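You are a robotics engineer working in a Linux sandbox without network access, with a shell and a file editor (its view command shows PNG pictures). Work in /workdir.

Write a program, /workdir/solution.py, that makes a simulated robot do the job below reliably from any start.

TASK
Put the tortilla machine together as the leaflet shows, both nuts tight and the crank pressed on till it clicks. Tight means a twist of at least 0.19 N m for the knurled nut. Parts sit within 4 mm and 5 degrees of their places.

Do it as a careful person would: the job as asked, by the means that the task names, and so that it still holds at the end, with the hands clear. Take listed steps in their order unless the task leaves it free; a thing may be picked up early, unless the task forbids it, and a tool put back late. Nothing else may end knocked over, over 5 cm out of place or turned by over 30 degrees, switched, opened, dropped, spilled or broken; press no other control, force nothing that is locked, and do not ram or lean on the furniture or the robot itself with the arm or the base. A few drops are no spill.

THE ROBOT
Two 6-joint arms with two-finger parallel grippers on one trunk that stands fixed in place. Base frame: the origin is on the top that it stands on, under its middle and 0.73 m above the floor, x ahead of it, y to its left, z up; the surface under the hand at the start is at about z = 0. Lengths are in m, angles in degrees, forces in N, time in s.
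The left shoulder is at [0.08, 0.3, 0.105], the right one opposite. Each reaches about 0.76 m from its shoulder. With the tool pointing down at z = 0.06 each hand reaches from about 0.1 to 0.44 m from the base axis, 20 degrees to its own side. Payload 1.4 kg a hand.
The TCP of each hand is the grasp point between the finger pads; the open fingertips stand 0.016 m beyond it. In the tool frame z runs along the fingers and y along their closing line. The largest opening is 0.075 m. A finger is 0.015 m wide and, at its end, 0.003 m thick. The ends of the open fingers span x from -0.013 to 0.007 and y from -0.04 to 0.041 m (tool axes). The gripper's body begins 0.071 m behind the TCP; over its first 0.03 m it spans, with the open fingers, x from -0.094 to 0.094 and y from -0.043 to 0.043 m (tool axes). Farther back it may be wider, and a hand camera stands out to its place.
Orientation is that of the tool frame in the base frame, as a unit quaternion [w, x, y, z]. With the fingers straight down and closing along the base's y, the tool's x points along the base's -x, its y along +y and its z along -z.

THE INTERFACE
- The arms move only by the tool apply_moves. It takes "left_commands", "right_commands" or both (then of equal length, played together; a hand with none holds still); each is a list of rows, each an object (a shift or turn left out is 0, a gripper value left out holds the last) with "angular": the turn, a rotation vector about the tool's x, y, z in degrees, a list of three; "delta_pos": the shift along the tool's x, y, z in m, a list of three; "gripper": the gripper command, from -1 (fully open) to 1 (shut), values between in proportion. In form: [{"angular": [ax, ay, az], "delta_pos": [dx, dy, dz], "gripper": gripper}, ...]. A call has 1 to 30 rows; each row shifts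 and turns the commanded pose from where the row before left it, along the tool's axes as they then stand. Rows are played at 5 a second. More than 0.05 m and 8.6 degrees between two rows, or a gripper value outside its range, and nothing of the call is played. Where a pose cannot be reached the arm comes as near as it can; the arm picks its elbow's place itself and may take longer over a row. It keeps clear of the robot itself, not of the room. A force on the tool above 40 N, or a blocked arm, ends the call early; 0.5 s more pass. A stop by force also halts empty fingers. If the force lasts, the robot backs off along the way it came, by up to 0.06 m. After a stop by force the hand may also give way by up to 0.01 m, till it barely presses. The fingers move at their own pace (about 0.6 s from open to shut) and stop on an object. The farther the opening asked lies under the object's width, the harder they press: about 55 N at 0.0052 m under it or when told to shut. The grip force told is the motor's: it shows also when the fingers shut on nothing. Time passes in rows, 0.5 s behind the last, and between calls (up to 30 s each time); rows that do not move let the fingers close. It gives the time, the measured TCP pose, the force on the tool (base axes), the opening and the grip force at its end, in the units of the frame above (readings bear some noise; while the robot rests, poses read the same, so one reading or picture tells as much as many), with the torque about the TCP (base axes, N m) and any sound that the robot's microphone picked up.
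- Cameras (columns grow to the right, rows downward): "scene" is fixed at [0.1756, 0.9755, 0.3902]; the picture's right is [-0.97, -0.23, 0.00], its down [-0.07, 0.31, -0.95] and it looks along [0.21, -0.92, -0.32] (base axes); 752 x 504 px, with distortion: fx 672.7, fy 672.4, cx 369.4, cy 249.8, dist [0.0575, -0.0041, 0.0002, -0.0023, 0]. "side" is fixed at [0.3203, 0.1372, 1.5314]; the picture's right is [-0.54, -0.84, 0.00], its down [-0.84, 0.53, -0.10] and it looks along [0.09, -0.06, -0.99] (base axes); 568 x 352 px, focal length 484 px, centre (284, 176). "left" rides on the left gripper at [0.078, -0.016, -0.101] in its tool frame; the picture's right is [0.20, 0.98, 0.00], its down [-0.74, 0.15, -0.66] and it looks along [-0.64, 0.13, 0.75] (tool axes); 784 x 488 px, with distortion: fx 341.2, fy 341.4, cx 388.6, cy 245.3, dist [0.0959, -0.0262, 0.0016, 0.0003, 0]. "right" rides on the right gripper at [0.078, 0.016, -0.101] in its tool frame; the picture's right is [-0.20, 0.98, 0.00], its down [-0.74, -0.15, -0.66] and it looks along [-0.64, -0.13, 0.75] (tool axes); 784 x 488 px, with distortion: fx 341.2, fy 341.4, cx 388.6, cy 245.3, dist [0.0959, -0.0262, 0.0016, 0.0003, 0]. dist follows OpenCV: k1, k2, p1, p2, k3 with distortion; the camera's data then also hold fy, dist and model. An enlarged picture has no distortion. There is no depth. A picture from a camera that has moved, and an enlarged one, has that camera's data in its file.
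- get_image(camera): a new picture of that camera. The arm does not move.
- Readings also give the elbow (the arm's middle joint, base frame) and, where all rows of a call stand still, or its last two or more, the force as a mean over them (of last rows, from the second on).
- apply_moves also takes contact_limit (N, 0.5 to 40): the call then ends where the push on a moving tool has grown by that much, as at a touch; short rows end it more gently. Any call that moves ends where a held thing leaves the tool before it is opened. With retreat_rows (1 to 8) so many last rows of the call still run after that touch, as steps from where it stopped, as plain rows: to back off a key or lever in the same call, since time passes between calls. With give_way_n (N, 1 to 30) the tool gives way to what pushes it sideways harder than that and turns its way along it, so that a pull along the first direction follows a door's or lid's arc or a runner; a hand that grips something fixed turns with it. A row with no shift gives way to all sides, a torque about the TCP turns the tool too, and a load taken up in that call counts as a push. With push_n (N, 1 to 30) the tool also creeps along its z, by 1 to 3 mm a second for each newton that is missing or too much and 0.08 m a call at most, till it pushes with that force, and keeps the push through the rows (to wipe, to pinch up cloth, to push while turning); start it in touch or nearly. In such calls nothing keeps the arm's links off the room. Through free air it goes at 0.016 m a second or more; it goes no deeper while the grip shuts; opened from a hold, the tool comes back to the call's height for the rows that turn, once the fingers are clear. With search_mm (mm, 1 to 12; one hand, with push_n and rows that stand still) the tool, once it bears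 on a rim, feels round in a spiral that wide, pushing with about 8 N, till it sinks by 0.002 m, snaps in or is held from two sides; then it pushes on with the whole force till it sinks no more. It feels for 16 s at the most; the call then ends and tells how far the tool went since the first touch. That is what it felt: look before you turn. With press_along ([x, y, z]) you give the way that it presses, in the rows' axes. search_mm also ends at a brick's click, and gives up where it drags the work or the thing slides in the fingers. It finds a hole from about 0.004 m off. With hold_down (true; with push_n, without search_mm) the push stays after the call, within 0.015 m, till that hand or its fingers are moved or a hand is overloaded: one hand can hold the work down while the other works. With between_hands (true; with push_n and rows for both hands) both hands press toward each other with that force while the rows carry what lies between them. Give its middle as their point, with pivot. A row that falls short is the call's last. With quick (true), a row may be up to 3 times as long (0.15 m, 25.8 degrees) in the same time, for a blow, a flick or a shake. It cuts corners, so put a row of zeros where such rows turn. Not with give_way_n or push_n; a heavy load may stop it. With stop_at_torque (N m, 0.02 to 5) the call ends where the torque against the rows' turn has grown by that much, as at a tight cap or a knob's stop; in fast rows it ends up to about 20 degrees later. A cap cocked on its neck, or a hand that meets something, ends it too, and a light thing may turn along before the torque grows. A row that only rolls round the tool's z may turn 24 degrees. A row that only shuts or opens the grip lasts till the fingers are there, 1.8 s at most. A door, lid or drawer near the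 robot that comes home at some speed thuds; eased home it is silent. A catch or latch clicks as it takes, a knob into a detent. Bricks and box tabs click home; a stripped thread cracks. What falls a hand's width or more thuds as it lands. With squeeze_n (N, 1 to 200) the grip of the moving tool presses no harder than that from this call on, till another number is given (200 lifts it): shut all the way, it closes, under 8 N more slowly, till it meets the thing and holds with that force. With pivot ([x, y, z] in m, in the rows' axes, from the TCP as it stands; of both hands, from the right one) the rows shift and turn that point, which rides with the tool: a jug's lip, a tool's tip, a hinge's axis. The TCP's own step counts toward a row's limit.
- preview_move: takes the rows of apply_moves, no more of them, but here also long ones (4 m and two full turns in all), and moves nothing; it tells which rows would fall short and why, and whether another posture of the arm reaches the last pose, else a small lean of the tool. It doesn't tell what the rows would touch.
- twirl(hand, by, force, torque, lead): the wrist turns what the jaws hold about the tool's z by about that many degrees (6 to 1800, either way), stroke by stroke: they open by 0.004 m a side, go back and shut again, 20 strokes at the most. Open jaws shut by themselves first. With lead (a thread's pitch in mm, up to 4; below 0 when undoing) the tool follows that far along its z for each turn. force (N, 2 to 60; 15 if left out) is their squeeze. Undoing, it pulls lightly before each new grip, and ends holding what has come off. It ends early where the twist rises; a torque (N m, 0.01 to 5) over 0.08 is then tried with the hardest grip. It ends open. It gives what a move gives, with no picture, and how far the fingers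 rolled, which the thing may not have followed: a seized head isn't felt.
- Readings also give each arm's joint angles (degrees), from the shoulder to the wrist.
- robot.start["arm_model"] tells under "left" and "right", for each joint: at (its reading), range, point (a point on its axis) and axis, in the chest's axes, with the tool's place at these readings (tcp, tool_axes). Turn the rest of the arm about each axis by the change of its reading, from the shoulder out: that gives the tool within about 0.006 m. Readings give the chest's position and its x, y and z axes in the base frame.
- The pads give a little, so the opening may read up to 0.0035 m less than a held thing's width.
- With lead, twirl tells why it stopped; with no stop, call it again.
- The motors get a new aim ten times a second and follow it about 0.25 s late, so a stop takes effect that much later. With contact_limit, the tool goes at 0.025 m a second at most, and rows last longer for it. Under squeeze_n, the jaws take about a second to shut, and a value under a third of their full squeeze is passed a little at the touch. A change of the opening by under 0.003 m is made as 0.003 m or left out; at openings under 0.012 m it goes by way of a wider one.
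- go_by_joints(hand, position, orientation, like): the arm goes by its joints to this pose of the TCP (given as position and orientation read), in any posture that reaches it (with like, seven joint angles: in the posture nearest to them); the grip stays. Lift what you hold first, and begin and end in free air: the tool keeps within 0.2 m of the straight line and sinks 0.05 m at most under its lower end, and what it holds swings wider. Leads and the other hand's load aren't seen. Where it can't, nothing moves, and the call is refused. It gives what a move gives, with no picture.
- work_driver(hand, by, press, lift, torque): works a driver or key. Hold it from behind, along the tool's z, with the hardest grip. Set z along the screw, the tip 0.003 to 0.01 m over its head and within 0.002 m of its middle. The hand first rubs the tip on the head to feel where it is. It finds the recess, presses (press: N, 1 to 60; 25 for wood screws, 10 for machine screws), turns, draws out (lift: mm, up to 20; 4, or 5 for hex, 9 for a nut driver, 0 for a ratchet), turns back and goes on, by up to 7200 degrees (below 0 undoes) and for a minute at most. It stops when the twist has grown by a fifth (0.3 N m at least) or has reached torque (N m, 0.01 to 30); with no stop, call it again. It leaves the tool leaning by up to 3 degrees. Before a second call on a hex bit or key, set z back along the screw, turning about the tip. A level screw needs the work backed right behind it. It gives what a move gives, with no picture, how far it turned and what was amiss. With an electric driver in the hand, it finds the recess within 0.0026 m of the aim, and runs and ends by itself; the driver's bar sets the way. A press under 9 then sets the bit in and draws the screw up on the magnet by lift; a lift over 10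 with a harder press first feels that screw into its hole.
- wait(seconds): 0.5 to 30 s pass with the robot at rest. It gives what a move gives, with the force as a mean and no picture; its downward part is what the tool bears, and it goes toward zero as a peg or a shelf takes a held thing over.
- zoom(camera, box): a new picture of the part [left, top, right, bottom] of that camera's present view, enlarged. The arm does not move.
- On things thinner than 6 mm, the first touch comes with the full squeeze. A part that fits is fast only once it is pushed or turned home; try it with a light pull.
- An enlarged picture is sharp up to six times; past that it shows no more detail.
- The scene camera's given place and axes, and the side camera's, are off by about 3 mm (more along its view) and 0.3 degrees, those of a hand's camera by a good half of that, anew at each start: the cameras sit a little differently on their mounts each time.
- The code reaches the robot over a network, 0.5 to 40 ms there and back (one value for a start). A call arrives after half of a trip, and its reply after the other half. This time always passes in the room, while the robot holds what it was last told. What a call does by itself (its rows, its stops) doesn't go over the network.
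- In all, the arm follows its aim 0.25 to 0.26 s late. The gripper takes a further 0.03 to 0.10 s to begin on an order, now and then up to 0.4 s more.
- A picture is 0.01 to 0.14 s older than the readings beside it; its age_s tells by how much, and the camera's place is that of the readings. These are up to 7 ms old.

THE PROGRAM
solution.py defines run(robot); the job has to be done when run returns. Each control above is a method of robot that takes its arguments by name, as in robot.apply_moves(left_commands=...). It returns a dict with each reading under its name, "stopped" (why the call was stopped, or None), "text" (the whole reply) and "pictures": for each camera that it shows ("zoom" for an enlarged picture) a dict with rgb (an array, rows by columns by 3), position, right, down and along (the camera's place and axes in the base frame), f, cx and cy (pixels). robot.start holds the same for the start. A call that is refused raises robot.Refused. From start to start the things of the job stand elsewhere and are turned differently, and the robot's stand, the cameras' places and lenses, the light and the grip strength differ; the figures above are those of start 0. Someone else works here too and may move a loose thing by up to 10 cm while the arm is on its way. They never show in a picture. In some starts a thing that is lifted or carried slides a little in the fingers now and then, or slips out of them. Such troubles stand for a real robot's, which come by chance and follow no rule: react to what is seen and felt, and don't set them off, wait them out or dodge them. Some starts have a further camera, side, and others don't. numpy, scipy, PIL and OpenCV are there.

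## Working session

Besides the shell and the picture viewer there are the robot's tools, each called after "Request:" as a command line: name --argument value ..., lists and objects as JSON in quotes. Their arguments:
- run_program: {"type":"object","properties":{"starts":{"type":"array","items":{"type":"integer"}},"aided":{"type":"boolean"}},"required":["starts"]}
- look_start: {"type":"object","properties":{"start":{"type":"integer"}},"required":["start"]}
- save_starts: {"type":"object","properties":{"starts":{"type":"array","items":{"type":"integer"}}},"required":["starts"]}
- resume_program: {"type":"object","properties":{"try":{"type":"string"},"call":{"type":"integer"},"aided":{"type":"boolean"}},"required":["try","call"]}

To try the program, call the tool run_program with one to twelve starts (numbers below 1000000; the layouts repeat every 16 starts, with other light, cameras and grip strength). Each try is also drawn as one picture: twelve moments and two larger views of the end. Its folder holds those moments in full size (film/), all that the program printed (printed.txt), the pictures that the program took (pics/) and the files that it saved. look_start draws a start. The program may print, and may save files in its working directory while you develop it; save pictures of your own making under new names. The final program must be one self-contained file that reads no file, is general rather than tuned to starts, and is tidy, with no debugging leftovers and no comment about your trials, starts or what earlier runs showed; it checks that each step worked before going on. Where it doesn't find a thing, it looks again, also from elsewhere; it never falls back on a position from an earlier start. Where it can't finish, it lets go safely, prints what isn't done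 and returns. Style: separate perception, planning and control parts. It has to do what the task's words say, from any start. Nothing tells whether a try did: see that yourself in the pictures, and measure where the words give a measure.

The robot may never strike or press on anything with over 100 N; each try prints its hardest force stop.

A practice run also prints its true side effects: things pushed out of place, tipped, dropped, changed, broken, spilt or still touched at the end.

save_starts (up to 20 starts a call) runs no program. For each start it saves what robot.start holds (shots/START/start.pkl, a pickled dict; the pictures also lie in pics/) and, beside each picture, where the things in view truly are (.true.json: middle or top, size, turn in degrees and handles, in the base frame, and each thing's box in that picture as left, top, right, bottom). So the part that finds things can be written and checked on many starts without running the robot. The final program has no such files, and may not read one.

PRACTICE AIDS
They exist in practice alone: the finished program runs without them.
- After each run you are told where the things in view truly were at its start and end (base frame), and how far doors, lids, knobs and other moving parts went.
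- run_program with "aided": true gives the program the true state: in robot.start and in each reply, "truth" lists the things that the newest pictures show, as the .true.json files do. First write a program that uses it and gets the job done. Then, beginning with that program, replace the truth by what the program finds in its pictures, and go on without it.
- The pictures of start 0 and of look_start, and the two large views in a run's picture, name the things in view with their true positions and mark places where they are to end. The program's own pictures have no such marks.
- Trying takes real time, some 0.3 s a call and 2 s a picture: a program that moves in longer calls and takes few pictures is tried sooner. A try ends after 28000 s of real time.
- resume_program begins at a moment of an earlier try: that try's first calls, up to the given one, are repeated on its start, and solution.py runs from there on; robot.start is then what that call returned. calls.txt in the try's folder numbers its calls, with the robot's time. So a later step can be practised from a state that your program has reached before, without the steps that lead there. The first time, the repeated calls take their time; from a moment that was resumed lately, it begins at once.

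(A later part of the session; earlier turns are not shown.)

```bash
cd /workdir; cat src/g_plan.py
```

```text
# =============================================================================
# Planning: clearance and paths
# =============================================================================

JOINT_LEVERS = np.array([5.5, 5.5, 5.5, 4.5, 4.0, 4.0]) * MM
AMPLE = 12 * MM
CAMERA = np.array([78, 0, -101]) * MM


def stride(a, b):
    """About how far the hand travels between two sets of joint angles."""
    return np.linalg.norm((a - b) * JOINT_LEVERS, axis=-1)


def skin(shape, edge_count, spot_count):
    return np.vstack([points[::max(1, len(points) // count)]
                      for points, count in ((shape.points, edge_count), (shape.spots, spot_count))])


FINGERS = skin(Shape(gripper_shape(0.02).solids[1:4]), 130, 50) + [0, 0.01, 0]
CARRIAGE = skin(Shape([box((-94, 10), (-23, 0), (-71, -49))]), 36, 1)
PALM = skin(Shape([box((-94, 10), (-43, 43), (-78, -49)), box((-95, -15), (-29, 29), (-166, -78)),
                   box((72, 98), (-31, 31), (-124, -95)), box((-15, 72), (-14, 14), (-135, -108))]), 260, 160)
WRIST_PARTS = skin(Shape([box((-30, 74), (-35, 35), (-35, 38)), turned(2, [(-30, 30), (96, 30)], centre=(74, 0))]), 70, 110)
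FOREARM_END = skin(Shape([box((150, 245), (-32, 32), (28, 92))]), 30, 20)

TRUNK = Shape([turned(2, [(0, 60), (50, 60), (108, 44)], sides=12),
               tapered([((-22, 22), (-22, 22), 108), ((-190, -146), (-22, 22), 450)])], spacing=0.1)
ARM_FOOT = Shape([turned(2, [(0, 62), (160, 62)], sides=12)], spacing=0.1)
RACK_ROOM = [Shape([Solid((solid.corners[:, None] / MM + 10 * np.vstack([np.eye(3), -np.eye(3)])).reshape(-1, 3))], spacing=0.1)
             for solid in RACK.shape.solids if solid.corners[:, 0].min() < -0.25]


def hand_points(opening):
    """Points on the gripper in the tool's axes, and the extra room that each is given."""
    jaw = np.vstack([FINGERS, CARRIAGE]) - [0, opening / 2, 0]
    margins = np.r_[np.zeros(len(FINGERS)), np.full(len(CARRIAGE), 3 * MM)]
    return np.vstack([jaw, jaw * [1, -1, 1], PALM]), np.r_[margins, margins, np.full(len(PALM), 3 * MM)]


def overreach(points):
    """How far points stand out toward the back of the table, where the leaflet leans."""
    return np.max(points[:, 0] - 0.51 - 0.3 * points[:, 2])


class Space:
    """Tells how much room a hand, and what it holds, has among the known things."""

    def __init__(self, world, hand, load=None, without=(), alone=False):
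        self.tool = world.tools[hand]
        self.load = np.zeros((0, 3)) if load is None else carry(load.place, skin(load.kind.shape, 300, 100))
        things = [(thing.kind.shape, thing.pose) for thing in world.things if thing is not load and thing not in without]
        things += [(gripper_at(75), tool.pose) for tool in world.tools.values() if tool is not self.tool and not alone]
        things += [(TRUNK, np.eye(4))] + [(ARM_FOOT, shift(*arm_base(name)[:2])) for name in HANDS]
        things += [(shape, world.rack) for shape in RACK_ROOM if world.rack is not None]
        self.things = [(shape, inverse(place), carry(place, shape.centre)) for shape, place in things]

    def points(self, q, opening):
        frames = arm_frames(self.tool.hand, self.tool.true_joints(q))
        points, margins = hand_points(opening)
        points = np.vstack([carry(frames[-1] @ self.tool.place, np.vstack([points, self.load])),
                            carry(frames[2], WRIST_PARTS), carry(frames[1], FOREARM_END)]) + self.tool.offset
        return points, np.r_[margins, np.zeros(len(self.load)), np.full(len(WRIST_PARTS) + len(FOREARM_END), 3 * MM)]

    def room(self, q, opening, enough=-1.0):
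        """The least clearance, up to AMPLE; the search ends once it is under enough."""
        points, margins = self.points(q, opening)
        least = min(AMPLE, np.min(points[:, 2] - margins))
        low, high = points.min(axis=0), points.max(axis=0)
        for shape, back, middle in self.things:
            if least < enough:
                break
            if np.linalg.norm(middle - np.clip(middle, low, high)) < shape.radius + AMPLE:
                local = carry(back, points)
                near = np.all(np.abs(local - shape.centre) < shape.half_size + least + 5 * MM, axis=1)
                if near.any():
                    least = min(least, np.min(-shape.depth(local[near]) - margins[near]))
        return least

    def overreach(self, q):
        return overreach(self.points(q, 0.04)[0])

    def waypoints(self, start, goal):
        """Postures above the ends, and then at random ever wider about the way."""
        ends = self.tool.pose_at(start), self.tool.pose_at(goal)
        yield from self.tool.joints_at(np.array([shift(z=rise) @ end for rise in (0.04, 0.09) for end in ends]))
        for size in np.linspace(0.4, 2.5, 500):
            share = np.clip(DICE.uniform(-0.3, 1.3), 0, 1)
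            yield start + share * (goal - start) + size * DICE.normal((0, -9, -3, -3, 0, 0), (9, 10, 12, 12, 7, 14))

    def path(self, start, goal, opening):
        """Joint angles to pass through from start to goal: two trees grow from the ends until they meet."""
        ends = [(q, self.room(q, opening) - MM) for q in (start, goal)]
        farthest = max(self.overreach(start), self.overreach(goal), 0) + 12 * MM

        def free(q):
            need = min(AMPLE - MM, *(room + 0.2 * stride(q, end) for end, room in ends))
            return self.room(q, opening, need) >= need and self.overreach(q) < farthest

        def steps(a, b):
            return np.linspace(a, b, 2 + int(stride(a, b) / (7 * MM)))[1:]

        def grow(tree, target):
            route = min(tree, key=lambda route: stride(route[-1], target))
            way = steps(route[-1], target)
            reached = len(list(itertools.takewhile(free, way)))
            if reached == len(way) or reached > 2:
                tree.append(route + [target if reached == len(way) else way[reached * 3 // 4]])
            return reached == len(way)

        def shortened(route):
            points = [q for a, b in zip(route, route[1:]) for q in np.linspace(a, b, 3, False)] + route[-1:]
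            kept = [0]
            while kept[-1] < len(points) - 1:
                kept.append(next((k for k in range(len(points) - 1, kept[-1] + 1, -1)
                                  if all(map(free, DICE.permutation(steps(points[kept[-1]], points[k]))))), kept[-1] + 1))
            return [points[k] for k in kept]

        trees = [[start]], [[goal]]
        if all(map(free, DICE.permutation(steps(start, goal)))):
            return [goal]
        for count, target in enumerate(self.waypoints(start, goal)):
            near, far = trees[count % 2], trees[1 - count % 2]
            size = len(near)
            if slack(target) > 3:
                grow(near, target)
            if len(near) > size and grow(far, near[-1][-1]):
                return shortened(shortened(trees[1][-1] + trees[0][-1][-2::-1])[::-1])[1:]
        raise Trouble(f"no free way for the {self.tool.hand} hand")


def blindness(world, hand, q, point):
    """How poorly a point is seen from those joint angles."""
    ray = carry(inverse(world.tools[hand].pose_at(q) @ world.cameras[hand].place), point)
    return np.linalg.norm(ray) + 0.4 * np.linalg.norm(unit(ray) - unit([0, -0.3, 1]))


def visibility(world, hand, q, thing):
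    """How much of a thing's edges a hand's camera would see from those joint angles, and how large."""
    tools = {name: tool.pose_at(q if name == hand else tool.q) for name, tool in world.tools.items()}
    camera = tools[hand] @ world.cameras[hand].place
    points = carry(thing.pose, skin(thing.kind.shape, 80, 1))
    rays = carry(inverse(camera), points)
    shown = np.all(np.abs(rays[:, :2]) < rays[:, 2:] * [0.95, 0.6], axis=1)
    covers = [(gripper_at(0 if name == hand else 30), place) for name, place in tools.items()]
    for shape, place in covers + [(other.kind.shape, other.pose) for other in world.things if other is not thing]:
        back = inverse(place)
        shown[shown] = ~shape.hides(carry(back, camera[:3, 3]), carry(back, points[shown]))
    return np.sum(1 / np.linalg.norm(rays[shown], axis=1))


def choose_lookout(world, hand, thing):
    """Joint angles from which an idle hand sees a thing well and keeps to its side of the other arm, or None."""
    side, busy, space = side_of(hand), world.tools[other_hand(hand)], Space(world, hand)
    border = np.max(side * Space(world, busy.hand, world.load(busy.hand)).points(busy.q, busy.opening)[0][:, 1])
    postures = [np.r_[yaw, reach, swing, roll] for yaw, reach, swing, roll in itertools.product(
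        range(-20, 61, 10), ((-19, 110, 85), (-8, 92, 83), (8, 81, 84), (-2, 95, 68)), (75, 90, 105), range(-60, 61, 30))]
    scores = [visibility(world, hand, q, thing) for q in postures]
    for score, q in sorted(zip(scores, postures), key=first, reverse=True):
        if (score > 0 and np.min(side * space.points(q, 0.0)[0][:, 1]) > border + 25 * MM
                and space.overreach(q) < 0 and space.room(q, 0.0, AMPLE) >= AMPLE):
            return q
    return None


# =============================================================================
# Planning: grips
# =============================================================================

class Grip:
    """The tool's pose in a part's axes, and the part's width there."""

    def __init__(self, place, width, cost):
        self.place, self.width, self.cost = place, width, cost


def pinches(point, across, width, depth, cost=0.0):
    """Grips from all sides on a point (mm), closing along a direction, the tips that far past the point."""
    across = unit(across)
    aside = unit(np.cross(across, EY if abs(across[1]) < 0.9 else EX))
    for sign, angle in itertools.product(SIDES, range(0, 360, 10)):
        axes = np.c_[aside, sign * across, np.cross(aside, sign * across)]
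        yield Grip(pose(np.array(point) * MM, axes) @ turn(y=angle) @ at(2, 0, depth - 15.5), width * MM, cost)


def round_pinches(point, axis, width, depth, cost=0.0):
    for angle in range(0, 180, 12):
        yield from pinches(point, turn(*angle * np.eye(3)[axis])[:3, 0], width, depth, cost)


def past_the_end(grips, x):
    """Of the grips near one end of a plate, those whose camera looks past that end and down along it."""
    for grip in grips:
        camera = carry(grip.place, CAMERA) / MM
        if camera[0] * np.sign(x) > 95 and camera[2] > 150:
            yield grip


def clear_of_part(kind, grip, opening, room):
    points, margins = hand_points(opening)
    points = carry(grip.place, points)
    near = np.all(np.abs(points - kind.shape.centre) < kind.shape.half_size + 4 * MM, axis=1)
    return np.min(-kind.shape.depth(points[near]) - margins[near], initial=1) > room


@functools.lru_cache(maxsize=None)
def grips_of(kind):
    sets = {
        "roller": lambda: [round_pinches((0, 5, 0), 1, 46, 11), round_pinches((0, 5, 0), 1, 46, 6, 0.6)],
        "bearing bar": lambda: [pinches((x, 0, 22.8), EY, 18, depth, abs(x) / 20 + (8 - depth) / 5)
                                for x in (0, -14, 14, -36, 36) for depth in (8, 5)],
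        "nut": lambda: [round_pinches((0, 0, 10), 2, 24.8, 5)],
        "gear guard": lambda: [past_the_end(pinches((x, -4, 96.8), EY, 12, depth, (11 - depth) / 8), x)
                               for x in (-36, 36) for depth in (11, 7)],
        "hopper": lambda: [pinches((0, side * 49.55, 44), EY, 3, 9, 0.3) for side in SIDES]
        + [pinches((side * 35.4, y, 44), EX, 3, 9, abs(y) / 30) for side in SIDES for y in (0, -18, 18)],
        "lid": lambda: [round_pinches((0, 0, 29.5), 2, 25.4, 8)],
        "slide": lambda: [pinches((-59, 0, 21), EY, 38.4, 7), pinches((-59, 0, 22), EX, 5.8, 9)],
        "crank": lambda: [pinches((x, -22.8, 0), EY, 4.8, 5.5, (x - 21.5) / 5) for x in (21.5, 24)],
    }
    return [grip for grip in itertools.chain(*sets["roller" if kind in (WHITE, BLUE) else kind.name]())
            if clear_of_part(kind, grip, grip.width + 4 * MM, 0.8 * MM)]


def pokes(kind, point, direction):
    """Poses of the shut fingers, in a part's axes, whose tips push on a point (mm)."""
    aside = unit(np.cross(direction, EZ if abs(direction[2]) < 0.9 else EX))
    straight = pose(rotation=np.c_[aside, np.cross(direction, aside), direction])
    tips, grips = hand_points(0.0)[0], []
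    for slant, bearing, roll in itertools.product((20, 35, 47, 58, 68), range(0, 360, 20), range(0, 360, 30)):
        place = straight @ turn(z=bearing) @ turn(y=slant) @ turn(z=roll - bearing)
        points = carry(place, tips)
        foremost = points[(points @ direction > np.max(points[tips[:, 2] > 0] @ direction) - MM) & (tips[:, 2] > 0)]
        grip = Grip(pose(np.array(point) * MM - foremost.mean(axis=0)) @ place, 0.0, (slant / 45) ** 2)
        if clear_of_part(kind, grip, 0.0, -1.2 * MM):
            grips.append(grip)
    return grips


class Seat:
    """Where a part goes in the machine's axes, and how it gets there.

    It comes in against way_out, halts for a look at each of the stops, and is let go within the early range.
    The variants are the poses that count as the same, each with its cost. The seat lies where
    the parts in the bearing seats have come to lie; a part is driven on from it to its home.
    """

    def __init__(self, name, kind, place, stops, way_out=EZ, early=(0, 0), variants=None, home=(0, 0, 0), bearers=(),
                 play=2.0, aim=1.0, snaps=False):
        self.name, self.kind, self.place, self.bearers, self.snaps = name, kind, place, bearers, snaps
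        self.play, self.aim = play * MM, aim * MM
        self.stops, self.way_out, self.early = np.array(stops) * MM, np.array(way_out, float), np.array(early) * MM
        self.variants = variants or [(same, 0.0) for same in kind.same]
        self.home, self.part, self.done = at(*home) @ place, None, False

    def lie(self):
        """The pose of the part that is in this seat; of those that look the same, the one most like its home."""
        return nearest_twin(self.kind, self.part.place, self.home)

    def offset(self):
        """The level shift and turn by which the bearing parts together lie off their homes."""
        if not self.bearers or not all(seat.part for seat in self.bearers):
            return np.eye(4)
        homes = np.vstack([carry(seat.home, seat.kind.shape.corners) for seat in self.bearers])[:, :2]
        lies = np.vstack([carry(seat.lie(), seat.kind.shape.corners) for seat in self.bearers])[:, :2]
        moments = (homes - homes.mean(axis=0)).T @ lies
        angle = np.degrees(np.arctan2(moments[0, 1] - moments[1, 0], np.trace(moments)))
        return shift(*lies.mean(axis=0)) @ turn(z=angle) @ shift(*-homes.mean(axis=0))

    def pose(self, frame, variant, height=0.0):
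        return frame.pose @ self.offset() @ pose(self.way_out * height) @ self.place @ variant

    def only(self, place, like, way_out):
        """A seat at that place, for the part that is already here, turned the way it is."""
        return Seat(self.name, self.kind, place, (10,), way_out, variants=[(inverse(place) @ like, 0.0)], bearers=self.bearers)


def leaned(tool, poses, pivot, most):
    """The poses, tipped outward about a point by as little as brings them into reach."""
    axis, out = unit(np.cross(pivot - arm_base(tool.hand), EZ)), poses.copy()
    for angle in np.linspace(most, 0, 5):
        tipped = pose(pivot) @ turn(*angle * axis) @ pose(-pivot) @ poses
        good = slack(tool.joints_at(tipped)) > 3
        out[good] = tipped[good]
    return out


def posture_costs(tool, poses):
    """Joint angles for tool poses, and a cost for nearness to the joints' limits and for leaning."""
    q = tool.joints_at(poses)
    margin = slack(q)
    lean = np.degrees(np.arccos(np.clip(-poses[..., 2, 2], -1, 1)))
    camera_height = (poses @ [0.097, 0, -0.095, 1])[..., 2]
    cost = (lean / 45) ** 2 + 2 * ramp(margin, 14, 2) ** 2 + 2 * ramp(q[..., 2], 45, 15) ** 2
    return q, np.where((margin > 2) & (camera_height > 12 * MM) & (lean < 85), cost, np.inf)


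def flatness(poses):
    """A cost for tool poses from which the camera looks straight down, and so shows heights and tilts poorly."""
    return 1.5 * ramp(np.degrees(np.arccos(np.clip(poses[..., 2, :3] @ unit(CAMERA), -1, 1))), 28, 10)


def crowding(room, least=0.7 * MM):
    return np.inf if room < least else 3 * ramp(room, 7 * MM, 0) ** 2 + 3 * ramp(room, 2.5 * MM, 0)


class Grasp:
    """A hand and a grip with which a part can be taken and brought to a seat."""

    NEAR, BACK, LIFT, SPARE = 16 * MM, 45 * MM, 28 * MM, 14 * MM

    def __init__(self, hand, grip, variant, release, cost):
        self.hand, self.grip, self.variant, self.release, self.cost = hand, grip, variant, release, cost
        self.failures = 0

    @property
    def opening(self):
        return self.grip.width and self.grip.width + self.SPARE

    def held_at(self, opening):
        """Whether fingers that are told to shut, and stand that far apart, still hold the part."""
        return opening > max(self.grip.width - 5 * MM, 0.3 * self.grip.width)

    def poses(self, tool, thing):
        return taking_poses(tool, thing.pose, self.grip.place[None])[0]

    def in_part_axes(self, cov):
        """A covariance given about the tool's axes, in those of the part held."""
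        return adjoint(self.grip.place) @ cov @ adjoint(self.grip.place).T


def taking_poses(tool, part, places):
    """For each grip, the tool's poses on the part, near it, back from it for a look, and with the part lifted."""
    tools, origin = part @ places, part[:3, 3]
    return np.stack([tools, leaned(tool, tools @ shift(z=-Grasp.NEAR), origin, 4),
                     leaned(tool, tools @ shift(z=-Grasp.BACK), tools[0, :3, 3], 16),
                     leaned(tool, shift(z=Grasp.LIFT) @ tools, origin + Grasp.LIFT * EZ, 8)], axis=1)


def taking_cost(space, grip, joints):
    cost = 0.0
    for q in joints:
        cost = max(cost, crowding(space.room(q, grip.width and grip.width + Grasp.SPARE, 0)))
        if cost == np.inf:
            return cost
    return cost + ramp(max(space.overreach(q) for q in joints[[0, 3]]), 0, 0.1) * 6


def leaving_cost(space, seat, grip, tool):
    """The cost of letting go at the seat, and how far short of it that has to be."""
    best, hover = (np.inf, 0.0), space.tool.joints_at(pose(seat.way_out * seat.stops[0]) @ tool)
    if space.room(hover, grip.width, 3 * MM) < 3 * MM:
        return best
    for release in np.arange(seat.early[0], seat.early[1] + 0.1 * MM, 1.5 * MM):
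        there = pose(seat.way_out * release) @ tool
        poses = np.array([there, pose(seat.way_out * 8 * MM) @ there, there @ shift(z=-10 * MM), there @ shift(z=-25 * MM)])
        cost = 0.0
        for q in space.tool.joints_at(poses):
            cost = max(cost, crowding(space.room(q, grip.width + 4 * MM, 0)) if slack(q) > 0 else np.inf)
            if cost == np.inf:
                break
        best = min(best, (cost + (release - seat.early[0]) / (4 * MM), release))
        if cost < 0.4:
            break
    return best


def choose_grasp(world, thing, seat, grips=None, shunned=()):
    """The cheapest way to take a thing where it lies and bring it to a seat, or None."""
    grips, frame = grips or grips_of(thing.kind), world.all(FRAME)[0]
    places, own = np.array([grip.place for grip in grips]), np.array([grip.cost for grip in grips])
    options, spaces, taking = [], {}, {}
    for hand, tool in world.tools.items():
        spaces[hand] = Space(world, hand, without=[thing], alone=True)
        taking[hand], costs = posture_costs(tool, taking_poses(tool, thing.pose, places))
        costs = own + np.maximum(costs[:, 0], 0.5 * costs.max(axis=1)) + [3 * ((hand, grip) in shunned) for grip in grips]
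        usable = np.flatnonzero(np.isfinite(costs))
        for variant, extra in seat.variants:
            goals = np.array([seat.pose(frame, variant, height) for height in (0, seat.stops[0])])
            goals = goals @ places[usable, None]
            totals = costs[usable] + extra + posture_costs(tool, goals)[1].max(axis=1) + flatness(goals[:, 0])
            options += [(total, hand, k, variant) for total, k in zip(totals, usable) if np.isfinite(total)]
    best, taken, tests = Grasp(None, None, None, 0.0, np.inf), {}, 0
    for total, hand, k, variant in sorted(options, key=first):
        if total > best.cost or tests > (500 if best.hand else 2500):
            break
        if (hand, k) not in taken:
            taken[hand, k] = taking_cost(spaces[hand], grips[k], taking[hand][k])
            tests += 1
        total += taken[hand, k]
        if total < best.cost:
            extra, release = leaving_cost(spaces[hand], seat, grips[k], seat.pose(frame, variant) @ grips[k].place)
            tests += 1
            if total + extra < best.cost:
                best = Grasp(hand, grips[k], variant, release, total + extra)
    return best if best.hand else None


def choose_put(world, thing, seat, grasp):
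    """The cheapest way to leave a thing that is already held at a seat, or None."""
    frame, tool, hold = world.all(FRAME)[0], world.tools[grasp.hand], inverse(thing.place)
    space, options = Space(world, grasp.hand, without=[thing], alone=True), []
    for variant, extra in seat.variants:
        goals = np.array([seat.pose(frame, variant, height) for height in (0, seat.stops[0])]) @ hold
        cost = extra + posture_costs(tool, goals)[1].max()
        if np.isfinite(cost):
            extra, release = leaving_cost(space, seat, grasp.grip, goals[0])
            options.append(Grasp(grasp.hand, grasp.grip, variant, release, cost + extra))
    return min((option for option in options if np.isfinite(option.cost)), key=lambda option: option.cost, default=None)


def widest_arc(space, nut, grip):
    """The turns of a nut's pose (degrees, clockwise) over the widest arc that a hand can follow in that grip."""
    angles = np.arange(180, -180, -6)
    joints = space.tool.joints_at(np.array([nut @ turn(z=angle) @ grip.place for angle in angles]))
    good = np.array([slack(q) > 5 and space.room(q, grip.width + 6 * MM, 0) > 0.5 * MM for q in joints])
    runs = [list(run) for fine, run in itertools.groupby(range(2 * len(angles)), lambda k: good[k % len(angles)]) if fine]
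    return 180 - 6 * np.array(max(runs, key=len, default=[])[:29])


def choose_stroke(world, nut):
    """The hand, the grip and the arc for turning a nut that stands on its stud."""
    options = []
    for hand, lean in itertools.product(HANDS, (14, 22, 30)):
        grip = Grip(at(z=12.3) @ turn(y=180 - lean) @ at(2.8, 0, -10.5), 24.8 * MM, lean / 3)
        arc = widest_arc(Space(world, hand, without=[nut], alone=True), upright(nut.pose, nut.pose[2, 3]), grip)
        options.append((grip.cost - 6 * len(arc), hand, grip, arc))
    return min(options, key=first)[1:]


def lay_by(world, thing, stand=None):
    """A seat where a part can be set down: its empty stand, or the bare table, best as it will lie in the machine."""
    frame, kind, spots = world.all(FRAME)[0], thing.kind, []
    if stand is not None and stand.parent is None:
        return Seat(stand.kind.name, kind, inverse(frame.pose) @ stand.pose, (42, 29), early=(4.5, 6), play=4)
    others = [(other.kind.shape, inverse(other.pose)) for other in world.things if other is not thing]
    for x, y in itertools.product(np.arange(0.15, 0.47, 0.03), np.arange(-0.2, 0.21, 0.05)):
        for yaw in range(-180, 180, 30):
            place = shift(x, y) @ turn(z=yaw) @ kind.rests[0]
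            points = carry(place, skin(kind.shape, 40, 20)) * [1, 1, 0] + [0, 0, 4 * MM]
            if all(shape.depth(carry(back, points)).max() < -18 * MM for shape, back in others):
                askew = min(gap(turn(z=yaw), same)[1] for same in kind.same) if kind is not NUT else 0
                spots.append((inverse(frame.pose) @ place, askew / 20 + 8 * abs(x - 0.18)))
    return Seat("free spot", kind, np.eye(4), (24, 12), variants=sorted(spots, key=lambda spot: spot[1])[:90], play=10, aim=10)


def spins(axis, angles, cost):
    return [(turn(*angle * np.eye(3)[axis]), cost(angle)) for angle in angles]


def leaflet():
    """The seats in the leaflet's order; nuts, slide and crank are first set down short of their homes."""
    rolled = spins(1, range(-180, 180, 15), lambda angle: min(abs(angle) / 6, 5))
    turned_nut = spins(2, range(0, 360, 15), lambda angle: 0.0)
    swung = spins(1, range(-30, 211, 15), lambda angle: abs(angle - 90) / 90)
    white = Seat("white roller", WHITE, at(SLOT_X, 0, AXLE_Z), (58, 31), variants=rolled)
    blue = Seat("blue roller", BLUE, at(-SLOT_X, 0, AXLE_Z), (58, 31), early=(0, 7.5), variants=rolled)
    bars = [Seat("bearing bar", BAR, at(0, side * WALL_Y, WALL_TOP - 18.9), (34, 22.5), early=(0, 4.5))
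            for side in SIDES]
    nuts = [Seat("nut", NUT, at(0, side * WALL_Y, BAR_TOP + 6.4), (17, 7), variants=turned_nut, home=-6.4 * EZ)
            for side in SIDES]
    guard = Seat("gear guard", GUARD, at(0, 95.1, 11.8), (52, 41.5), early=(12, 18), play=3)
    hopper = Seat("hopper", HOPPER, at(0, 0, BAR_TOP - 8), (26, 11.5), bearers=bars)
    lid = Seat("lid", LID, at(0, 0, BAR_TOP + 36.2), (22, 11), bearers=[hopper])
    slide = Seat("slide", SLIDE, at(-50, 0, 11.8), (80, 68), way_out=(-1, 0, 0.12), early=(0, 12),
                 home=46.7 * EX, play=3.5)
    crank = Seat("crank", CRANK, at(SLOT_X, -88, AXLE_Z), (30, 17), way_out=-EY, variants=swung, home=2 * EY,
                 bearers=[white], play=3.5, aim=0.6, snaps=True)
    return [white, blue, *bars, *nuts, guard, hopper, lid, slide, crank]
```

```bash
cd /workdir; cat src/e_world.py src/f_sight.py
```

```text
# =============================================================================
# Perception: where arms, cameras and things are believed to be
# =============================================================================

class Body:
    """Something with an uncertain place in its parent's axes (no parent: the base frame)."""

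    def __init__(self, cells, place, parent=None, kind=None):
        self.cells, self.place, self.parent, self.kind = cells, place, parent, kind

    @property
    def pose(self):
        return self.place if self.parent is None else self.parent.pose @ self.place

    def rates(self, size):
        """The body's twist for a change of each of the filter's values."""
        out = np.zeros((6, size)) if self.parent is None else adjoint(inverse(self.place)) @ self.parent.rates(size)
        out[:, self.cells] += np.eye(6)
        return out

    def correct(self, change):
        self.place = self.place @ from_twist(change[self.cells])


class Tool(Body):
    """A hand: its reading, bent by the joints' offsets and sag, shifted, and a small rest that drifts."""

    REST, PLAY = spread(1.2, 1.2, 1.2, 0.3, 0.3, 0.3), spread(0.3, 0.3, 0.3, 0.08, 0.08, 0.08)
    BEND, OFFSET = np.diag([1.0, 1.0, 1.0, 9.0, 9.0, 9.0] + [0.5] * 5), np.eye(3) * (15 * MM) ** 2

    def __init__(self, hand, extend, reading):
        super().__init__(extend(self.REST), np.eye(4))
        self.hand, self.opening = hand, reading[hand + "_opening"]
        self.bend, self.bend_cells = np.zeros(11), extend(self.BEND)
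        self.offset, self.offset_cells = np.zeros(3), extend(self.OFFSET)
        self.q = joints_for(hand, read_pose(reading, hand))

    @property
    def pose(self):
        return self.pose_at(self.q)

    def true_joints(self, q):
        return q + bending(q) @ self.bend

    def pose_at(self, q):
        return pose(self.offset) @ forward(self.hand, self.true_joints(q)) @ self.place

    def joints_at(self, tools):
        """The joint readings at which the tool truly has that pose, or those poses."""
        true = joints_for(self.hand, pose(-self.offset) @ tools @ inverse(self.place))
        return true - bending(true - bending(true) @ self.bend) @ self.bend

    def rates(self, size):
        out = super().rates(size)
        out[:, self.bend_cells] = joint_twists(self.hand, self.true_joints(self.q)) @ bending(self.q)
        out[:3, self.offset_cells] = self.pose[:3, :3].T
        return out

    def correct(self, change):
        super().correct(change)
        self.bend, self.offset = self.bend + change[self.bend_cells], self.offset + change[self.offset_cells]


class World:
    """A Kalman filter over both arms, their cameras and all things found."""

    FLOOR = spread(0.15, 0.15, 0.15, 0.12, 0.12, 0.12)

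    def __init__(self, start):
        self.cov, self.bodies, self.things, self.rack = np.zeros((0, 0)), [], [], None
        self.tools, self.cameras, self.told_mounts = {}, {}, {}
        for hand in HANDS:
            tool = Tool(hand, self.extend, start)
            mount = inverse(read_pose(start, hand)) @ camera_pose(start["pictures"][hand])
            self.tools[hand], self.told_mounts[hand] = tool, mount
            self.cameras[hand] = Body(self.extend(spread(1.5, 1.5, 2, 0.2, 0.2, 0.2)), mount, tool)
            self.bodies += [tool, self.cameras[hand]]
            self.learn(None, tool, Match(tool.pose, np.linalg.inv(spread(4, 4, 4, 30, 30, 30))))

    def extend(self, cov):
        old = len(self.cov)
        self.cov = np.pad(self.cov, (0, len(cov)))
        self.cov[old:, old:] = cov
        return slice(old, len(self.cov))

    def add(self, kind, place, cov, parent=None):
        thing = Body(self.extend(cov), place, parent, kind)
        self.bodies.append(thing)
        self.things.append(thing)
        return thing

    def forget(self, thing):
        self.things = [other for other in self.things if thing not in (other, other.parent)]

    def all(self, kind):
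        return [thing for thing in self.things if thing.kind is kind]

    def load(self, hand):
        return next((thing for thing in self.things if thing.parent is self.tools[hand]), None)

    def follow(self, hand, read):
        """Takes over a tool's pose as read; what was learnt of the hand's rest fades as it moves."""
        tool, q = self.tools[hand], joints_for(hand, read)
        if np.isnan(q).any():
            return
        travel = np.linalg.norm(q - tool.q)
        kept = np.exp(-(travel / 45) ** 1.5)
        tool.q, tool.place = q, from_twist(to_twist(tool.place) * kept)
        self.cov[tool.cells] *= kept
        self.cov[:, tool.cells] *= kept
        self.loosen(tool, (1 - kept ** 2) * Tool.REST + min(travel / 0.5, 1) ** 2 * Tool.PLAY)

    def follow_reply(self, reply):
        for hand, tool in self.tools.items():
            self.follow(hand, read_pose(reply, hand))
            tool.opening = reply[hand + "_opening"]

    def follow_picture(self, hand, picture):
        self.follow(hand, camera_pose(picture) @ inverse(self.told_mounts[hand]))

    def loosen(self, body, cov):
        self.cov[body.cells, body.cells] += cov

    def reset(self, thing, place, cov, parent=None):
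        thing.place, thing.parent = place, parent
        self.cov[thing.cells] = 0
        self.cov[:, thing.cells] = 0
        self.loosen(thing, cov)

    def attach(self, thing, parent):
        """Lets the thing go with another parent from where it is now."""
        place, rates = self.between(parent, thing)
        change = np.eye(len(self.cov))
        change[thing.cells] = rates
        thing.place, thing.parent, self.cov = place, parent, change @ self.cov @ change.T

    def between(self, outer, inner):
        """The pose of one body in the axes of another, and its rates."""
        if outer is None:
            return inner.pose, inner.rates(len(self.cov))
        place = inverse(outer.pose) @ inner.pose
        return place, inner.rates(len(self.cov)) - adjoint(inverse(place)) @ outer.rates(len(self.cov))

    def doubt(self, outer, inner):
        rates = self.between(outer, inner)[1]
        return rates @ self.cov @ rates.T

    def surprise(self, outer, inner, found):
        """How many standard deviations a match lies from what was expected."""
        off = to_twist(inverse(self.between(outer, inner)[0]) @ found.place)
        weight = self._terms(outer, inner, found)[1]
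        return np.sqrt(abs(off @ np.linalg.solve(np.eye(6) + weight @ self.doubt(outer, inner), weight @ off)))

    def learn(self, outer, inner, found):
        """Takes in a measured pose of one body in the axes of another."""
        total = np.zeros(len(self.cov))
        for _ in range(3):
            rates, weight, pull = self._terms(outer, inner, found)
            gain = self.cov @ rates.T @ np.linalg.inv(np.eye(6) + weight @ rates @ self.cov @ rates.T)
            change = gain @ (pull + weight @ rates @ total) - total
            total += change
            for body in self.bodies:
                body.correct(change)
        self.cov = self.cov - gain @ weight @ rates @ self.cov
        self.cov = (self.cov + self.cov.T) / 2

    def _terms(self, outer, inner, found):
        place, rates = self.between(outer, inner)
        soften = np.linalg.inv(np.eye(6) + found.knowledge @ (self.FLOOR if inner.kind is None else inner.kind.floor))
        off = to_twist(inverse(place) @ found.place)
        return rates, soften @ found.knowledge, soften @ (found.knowledge @ off + found.pull)


# =============================================================================
# Perception: finding things and keeping track of them
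# =============================================================================

TABLE = ((0.08, 0.66), (-0.72, 0.72))
WALL = ((0.74, 0.9), (-0.7, 0.1), (-0.007, 0.01))
WANTED = {FRAME: 1, SLIDE: 1, BLUE: 1, HOPPER: 1, GUARD: 1, WHITE: 1, LID: 1, BAR: 2, NUT: 2, CRANK: 1}
FIXED = (FRAME, BOARD, CRADLE, HOLDER)


@functools.lru_cache(maxsize=None)
def gripper_at(millimetres):
    return gripper_shape(millimetres * MM)


def in_level_axes(place, cov):
    """A covariance given in the base's axes, about the pose's origin, in the pose's own axes."""
    back = adjoint(pose(rotation=place[:3, :3].T))
    return back @ cov @ back.T


def first(entry):
    return entry[0]


def upright(place, height):
    return shift(*place[:2, 3], height) @ turn(z=heading(place))


def nearest_twin(kind, place, like):
    """Of the poses that look the same, the one nearest to another."""
    if kind.axis is not None:
        swing = np.cross(like[:3, kind.axis], place[:3, kind.axis])
        angle = np.arctan2(np.linalg.norm(swing), like[:3, kind.axis] @ place[:3, kind.axis])
        return pose(place[:3, 3], turn(*np.degrees(angle) * unit(swing))[:3, :3] @ like[:3, :3])
    return min((place @ same for same in kind.same), key=lambda twin: gap(twin, like)[1])


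class Sight:
    """Reads pictures into the world."""

    FAIR, GOOD, SURE, PROOF = 0.3, 0.4, 0.5, 0.12
    WINDOW = spread(8, 8, 8, 4, 4, 4)

    def __init__(self, world, start):
        self.world, self.casts, self.stands, self.saw_machine = world, {hand: [] for hand in HANDS}, {}, False
        for hand in HANDS:
            self.calibrate(hand, start["pictures"][hand])

    def view(self, hand, picture):
        return View(picture, np.median(self.casts[hand], axis=0) if self.casts[hand] else (1, 1, 1))

    def calibrate(self, hand, picture):
        """The empty fingers show how the camera sits on the hand, and its colour cast."""
        world, view = self.world, View(picture)
        tool, camera = world.tools[hand], world.cameras[hand]
        fingers = gripper_shape(tool.opening)
        found = match(view, fingers, world.between(camera, tool)[0], world.doubt(camera, tool) + World.FLOOR)
        if found.merit > self.SURE and world.surprise(camera, tool, found) < 5:
            world.learn(camera, tool, found)
        place = world.between(camera, tool)[0]
        spots = fingers.spots[facing_spots(fingers, inverse(place)[:3, 3])]
        colours = view.rgb[view.cells(carry(place, spots[in_sight(view, fingers, place, spots, ())]))] + 1.0
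        self.casts[hand].append(np.median(colours / colours.mean(axis=1, keepdims=True), axis=0))

    def hands_before(self, hand):
        back = inverse(self.world.cameras[hand].pose)
        return [(gripper_at(round(tool.opening / MM)), back @ tool.pose, (0.7 if name == hand else 8) * MM)
                for name, tool in self.world.tools.items()]

    def things_before(self, camera, but=None):
        return [(thing.kind.shape, inverse(camera) @ thing.pose, 0.3 * MM) for thing in self.world.things
                if thing is not but and thing.kind is not BOARD]

    def fit(self, hand, view, thing, slack=None, loose=None):
        """Matches a thing where it is expected; with slack, the thing or the loose body may have shifted that much."""
        world, camera = self.world, self.world.cameras[hand]
        covers = self.hands_before(hand) + self.things_before(camera.pose, thing)
        cov = np.linalg.inv(np.linalg.inv(world.doubt(camera, thing) + 4 * thing.kind.floor) + np.linalg.inv(self.WINDOW))
        lever = adjoint(inverse(world.between(loose or thing, thing)[0]))
        covs = [cov] if slack is None else [cov + share * lever @ slack @ lever.T for share in (0.15, 1)]
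        return max((match(view, thing.kind.shape, world.between(camera, thing)[0], cov, covers) for cov in covs),
                   key=lambda found: found.evidence)

    def track(self, hand, view, thing, slack=None, loose=None):
        """Takes in where a picture shows a thing, if that is credible; the slack is used only where it pays."""
        world, camera = self.world, self.world.cameras[hand]
        found, least = self.fit(hand, view, thing), self.FAIR if isinstance(thing.parent, Tool) else self.GOOD

        def likely(candidate):
            return candidate.credible(least) and world.surprise(camera, thing, candidate) < 5

        if slack is not None and found.length:
            wide = self.fit(hand, view, thing, slack, loose)
            if wide.credible(least) and (wide.evidence > found.evidence + 25 or not likely(found)):
                found = wide
                if world.surprise(camera, thing, found) > 2.5:
                    world.loosen(loose or thing, slack)
        if likely(found):
            world.learn(camera, thing, found)
            found.taken = True
        return found

    def anchor(self, hand, view, members):
        """Places a hand by that member of the machine which its picture shows best; returns it, or None."""
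        tool = self.world.tools[hand]
        for slack, least in ((None, 0.6), (6 * Tool.REST, 0.5)):
            fits = [(self.fit(hand, view, thing, slack, tool), thing) for thing in members]
            evidence, thing = max(((found.evidence * (found.merit > least), thing) for found, thing in fits),
                                  key=first, default=(0, None))
            if evidence > 60 and self.track(hand, view, thing, slack, tool).taken:
                return thing
        return None

    def track_all(self, hand, view, sought=None, slack=None):
        """Tracks the things in view, the machine first; returns the match of the one sought."""
        back, near = inverse(self.world.cameras[hand].pose), []
        for thing in sorted(self.world.things, key=lambda thing: -thing.kind.shape.radius):
            middle = carry(back @ thing.pose, thing.kind.shape.centre)
            if thing is not sought and (thing.kind is FRAME or middle[2] > 0
                                        and np.linalg.norm(middle) < (0.5 if sought is None else 0.3)):
                near.append(thing)
        anchor = self.anchor(hand, view, [thing for thing in near if FRAME in (thing.kind, thing.parent and thing.parent.kind)])
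        self.saw_machine, found = anchor is not None, sought and self.track(hand, view, sought, slack)
        for thing in near:
            if thing is not anchor:
                self.track(hand, view, thing)
        return found

    def register(self, shots):
        """Places the cameras of earlier pictures by the things known so far."""
        world = self.world
        now = {hand: forward(hand, tool.q) for hand, tool in world.tools.items()}
        for shot in nearest_first(shots, carry(world.all(FRAME)[0].pose, FRAME.shape.centre)):
            world.follow(shot.hand, shot.read)
            self.track_all(shot.hand, shot.view)
            shot.camera, shot.doubt = world.cameras[shot.hand].pose, world.doubt(None, world.cameras[shot.hand])
        for hand, read in now.items():
            world.follow(hand, read)

    def discover(self, shots, kind, rests, area=TABLE):
        """Searches pictures for one more thing of a kind, and believes it if they agree on it."""
        guesses = []
        for shot in shots:
            shot.covers = shot.hands + self.things_before(shot.camera)
            free = shot.view.free_of([cover[:2] for cover in shot.covers])
            guesses += [guess for rest in rests for guess in scan(shot.view, shot.camera, kind, rest, area, free)]
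        guesses = [(score, place) for score, place in guesses if not self.taken(kind, place)]
        votes = [score + sum(s ** 3 for s, other in guesses if alike(kind, place, other, 1.6)) for score, place in guesses]
        chosen = []
        for k in np.argsort(votes)[::-1]:
            if len(chosen) < 3 + len(rests) and not any(alike(kind, guesses[k][1], other) for other in chosen):
                chosen.append(guesses[k][1])
        if not chosen:
            return None
        tilt = 0.3 if kind is FRAME or kind in STORED.values() else max(5, np.degrees(3.5 * MM / kind.shape.radius))
        best = max((verify(shots, kind, place, tilt) for place in chosen), key=first)
        if len(kind.same) == 1 and kind is not NUT:
            reverse = pose(best[1][:3, 3], turn(z=180)[:3, :3] @ best[1][:3, :3])
            best = max(best, verify(shots, kind, reverse, tilt), key=first)
        if tilt > 1 and best[1][2, 2] > 0.9:
            middle = carry(best[1], kind.shape.centre)
            flat = shift(*middle[:2], 6 * MM) @ turn(z=heading(best[1])) @ kind.rests[0]
            evidence, *found = verify(shots, kind, flat, 0.7)
            best = max(best, (1.1 * evidence, *found), key=first)
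        evidence, place, cov = best
        if evidence < self.PROOF or self.taken(kind, place):
            return None
        if kind is FRAME:
            return self.world.add(kind, upright(place, 0), spread(30, 30, 0.1, 0.05, 0.05, 10))
        return self.add(kind, place, 2 * cov + in_level_axes(place, spread(4, 4, 2, 0.2, 0.2, 1)))

    def add(self, kind, place, cov):
        """A new thing, as uncertain as the frame and by that much more."""
        frame = self.world.all(FRAME)[0]
        thing = self.world.add(kind, inverse(frame.pose) @ place, cov, frame)
        self.world.attach(thing, None)
        return thing

    def discover_boards(self, shots):
        """Finds the boards in a plan of the table that shows where the pictures saw wood."""
        step, (xs, ys) = 2.5 * MM, TABLE
        grid = np.stack(np.meshgrid(np.arange(*xs, step), np.arange(*ys, step), [8 * MM]), axis=-1)[:, :, 0]
        votes = []
        for shot in shots:
            shot.covers = shot.hands + self.things_before(shot.camera)
            seen = carry(inverse(shot.camera), grid)
            cells = shot.view.cells(seen)
            shown = shot.view.free_of([cover[:2] for cover in shot.covers])[cells] & (seen[..., 2] > 0.05)
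            votes.append(shown * (2 * shot.view.tone("wood")[cells].astype(float) - 1) / np.sum(seen ** 2, axis=-1))
        plan = np.tanh(np.sum(votes, axis=0) / 10).astype(np.float32)
        half = int(BOARD.shape.radius / step) + 1
        outline = BOARD.shape.corners[[0, 2, 6, 4]]
        masks = [cv2.fillConvexPoly(np.zeros((2 * half + 1,) * 2, np.float32),
                                    np.round(carry(turn(z=yaw), outline)[:, :2] / step + half).astype(np.int32), 1)
                 for yaw in range(0, 180, 3)]
        scores = np.array([cv2.filter2D(plan, -1, mask / mask.sum(), borderType=cv2.BORDER_CONSTANT) for mask in masks])
        for _ in range(5):
            k, row, column = np.unravel_index(scores.argmax(), scores.shape)
            evidence, place, _ = verify(shots, BOARD, shift(*grid[row, column, :2]) @ turn(z=3 * k), 0.3)
            if evidence > self.PROOF:
                self.add(BOARD, upright(place, 0), spread(4, 4, 0.1, 0.05, 0.05, 1))
            if len(self.world.all(BOARD)) == 2:
                break
            scores[:, np.linalg.norm(grid - grid[row, column], axis=-1) < (0.25 if evidence > self.PROOF else 0.1)] = -1

    def discover_rack(self, shots):
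        """Finds the towel rack on the wall behind the table by its rods and dark knobs, in pictures that look level."""
        self.register(shots)
        grid = np.stack(np.meshgrid(*(np.arange(*ends, 0.007) for ends in WALL)), axis=-1).reshape(-1, 3)
        knobs = np.array([solid.corners.mean(axis=0) for solid in RACK.shape.solids if solid.tone == "black"])
        samples, scores = np.tile(sketch(RACK.shape, 160, 15, 90)[0], (len(grid), 1)), 0.0
        for shot in shots:
            view, back = shot.view, inverse(shot.camera)
            free, shifts = view.free_of([cover[:2] for cover in shot.hands]), grid @ back[:3, :3].T
            dark = cv2.blur(cv2.dilate(view.tone("black").astype(np.float32), np.ones((5, 5))), (7, 7))
            scores += (edge_fit(view, np.where(free, view.edge_map(9), np.nan), RACK.shape, back, samples, shifts)
                       * (1 + seen_mean(np.where(free, dark, np.nan)[view.cells(carry(back, knobs) + shifts[:, None])])))
        evidence, place, _ = max((verify(shots, RACK, pose(grid[k]), 0.3) for k in np.argsort(-scores)[:4]), key=first)
        if scores.max() > 0.65 * len(shots) and evidence > -0.1:
            self.world.rack = upright(place, 0)

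    def discover_stored(self, shots, kind):
        """Finds a part that stands in its holder, and notes the holder too."""
        thing = self.discover(shots, STORED[kind], STORED[kind].rests)
        if thing is not None:
            thing.kind = kind
            thing.place = upright(thing.place, thing.place[2, 3])
            self.stands[kind] = self.world.add(STANDS[kind], np.eye(4), World.FLOOR, thing)
        return thing

    def stand(self, kind):
        """The cradle or holder in which that kind of part was found, or None."""
        return self.stands[kind] if self.stands.get(kind) in self.world.things else None

    def missing(self):
        return [kind for kind, count in WANTED.items() for _ in range(count - len(self.world.all(kind)))]

    def discover_missing(self, shots, area=TABLE):
        """Searches the pictures for all that is not yet known, the plainest things first."""
        for kind in self.missing():
            if kind is not FRAME and not self.world.all(FRAME):
                return
            thing = self.discover_stored(shots, kind) if kind in STANDS and self.stand(kind) is None else None
            for rests in (kind.rests[:1], kind.rests[1:]):
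                if thing is None and rests:
                    thing = self.discover(shots, kind, rests, area)
            if thing is not None and kind in (FRAME, HOPPER) and area is TABLE:
                self.register(shots)
        if not self.world.all(BOARD):
            self.discover_boards(shots)
        self.register(shots)

    def taken(self, kind, place):
        """Whether a known thing already fills that place."""
        middle = carry(place, kind.shape.centre)
        return any(np.linalg.norm(carry(thing.pose, thing.kind.shape.centre) - middle)
                   < 0.35 * min(kind.shape.radius, thing.kind.shape.radius) + 4 * MM
                   for thing in self.world.things if thing.kind is not BOARD)


class Shot:
    """A picture kept for searching, with the camera's place and the hands that block it."""

    def __init__(self, sight, hand, view):
        world = sight.world
        self.hand, self.view, self.read = hand, view, forward(hand, world.tools[hand].q)
        self.camera, self.doubt = world.cameras[hand].pose, world.doubt(None, world.cameras[hand])
        self.hands = self.covers = sight.hands_before(hand)


def nearest_first(shots, point):
    """The pictures in the order of how near and how central they show a point."""
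    offsets = [carry(inverse(shot.camera), point) for shot in shots]
    return [shots[k] for k in np.argsort([np.linalg.norm(offset) + np.hypot(*offset[:2]) for offset in offsets])]


def verify(shots, kind, place, tilt):
    """Refines a guess picture by picture; returns the evidence for it, its pose and covariance."""
    cov, evidence = in_level_axes(place, spread(7, 7, 1 if kind in FIXED else 5, tilt, tilt, max(tilt, 7))), 0.0
    for shot in nearest_first(shots, carry(place, kind.shape.centre))[:7]:
        back = inverse(shot.camera)
        lever = adjoint(inverse(place) @ shot.camera)
        blur = lever @ shot.doubt @ lever.T + World.FLOOR
        found = match(shot.view, kind.shape, back @ place, cov + blur, shot.covers)
        whole = 7 * kind.shape.radius * shot.view.focus[0] / 0.3
        evidence += (found.merit - 0.45) * ramp(found.length, 0.1 * whole, 0.7 * whole)
        if found.merit > 0.4:
            soften = np.linalg.inv(np.eye(6) + found.knowledge @ blur)
            pull = soften @ (found.knowledge @ to_twist(inverse(back @ place) @ found.place) + found.pull)
            cov = np.linalg.inv(np.linalg.inv(cov) + soften @ found.knowledge)
            place = place @ from_twist(cov @ pull)
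    return evidence, place, (cov + cov.T) / 2
```

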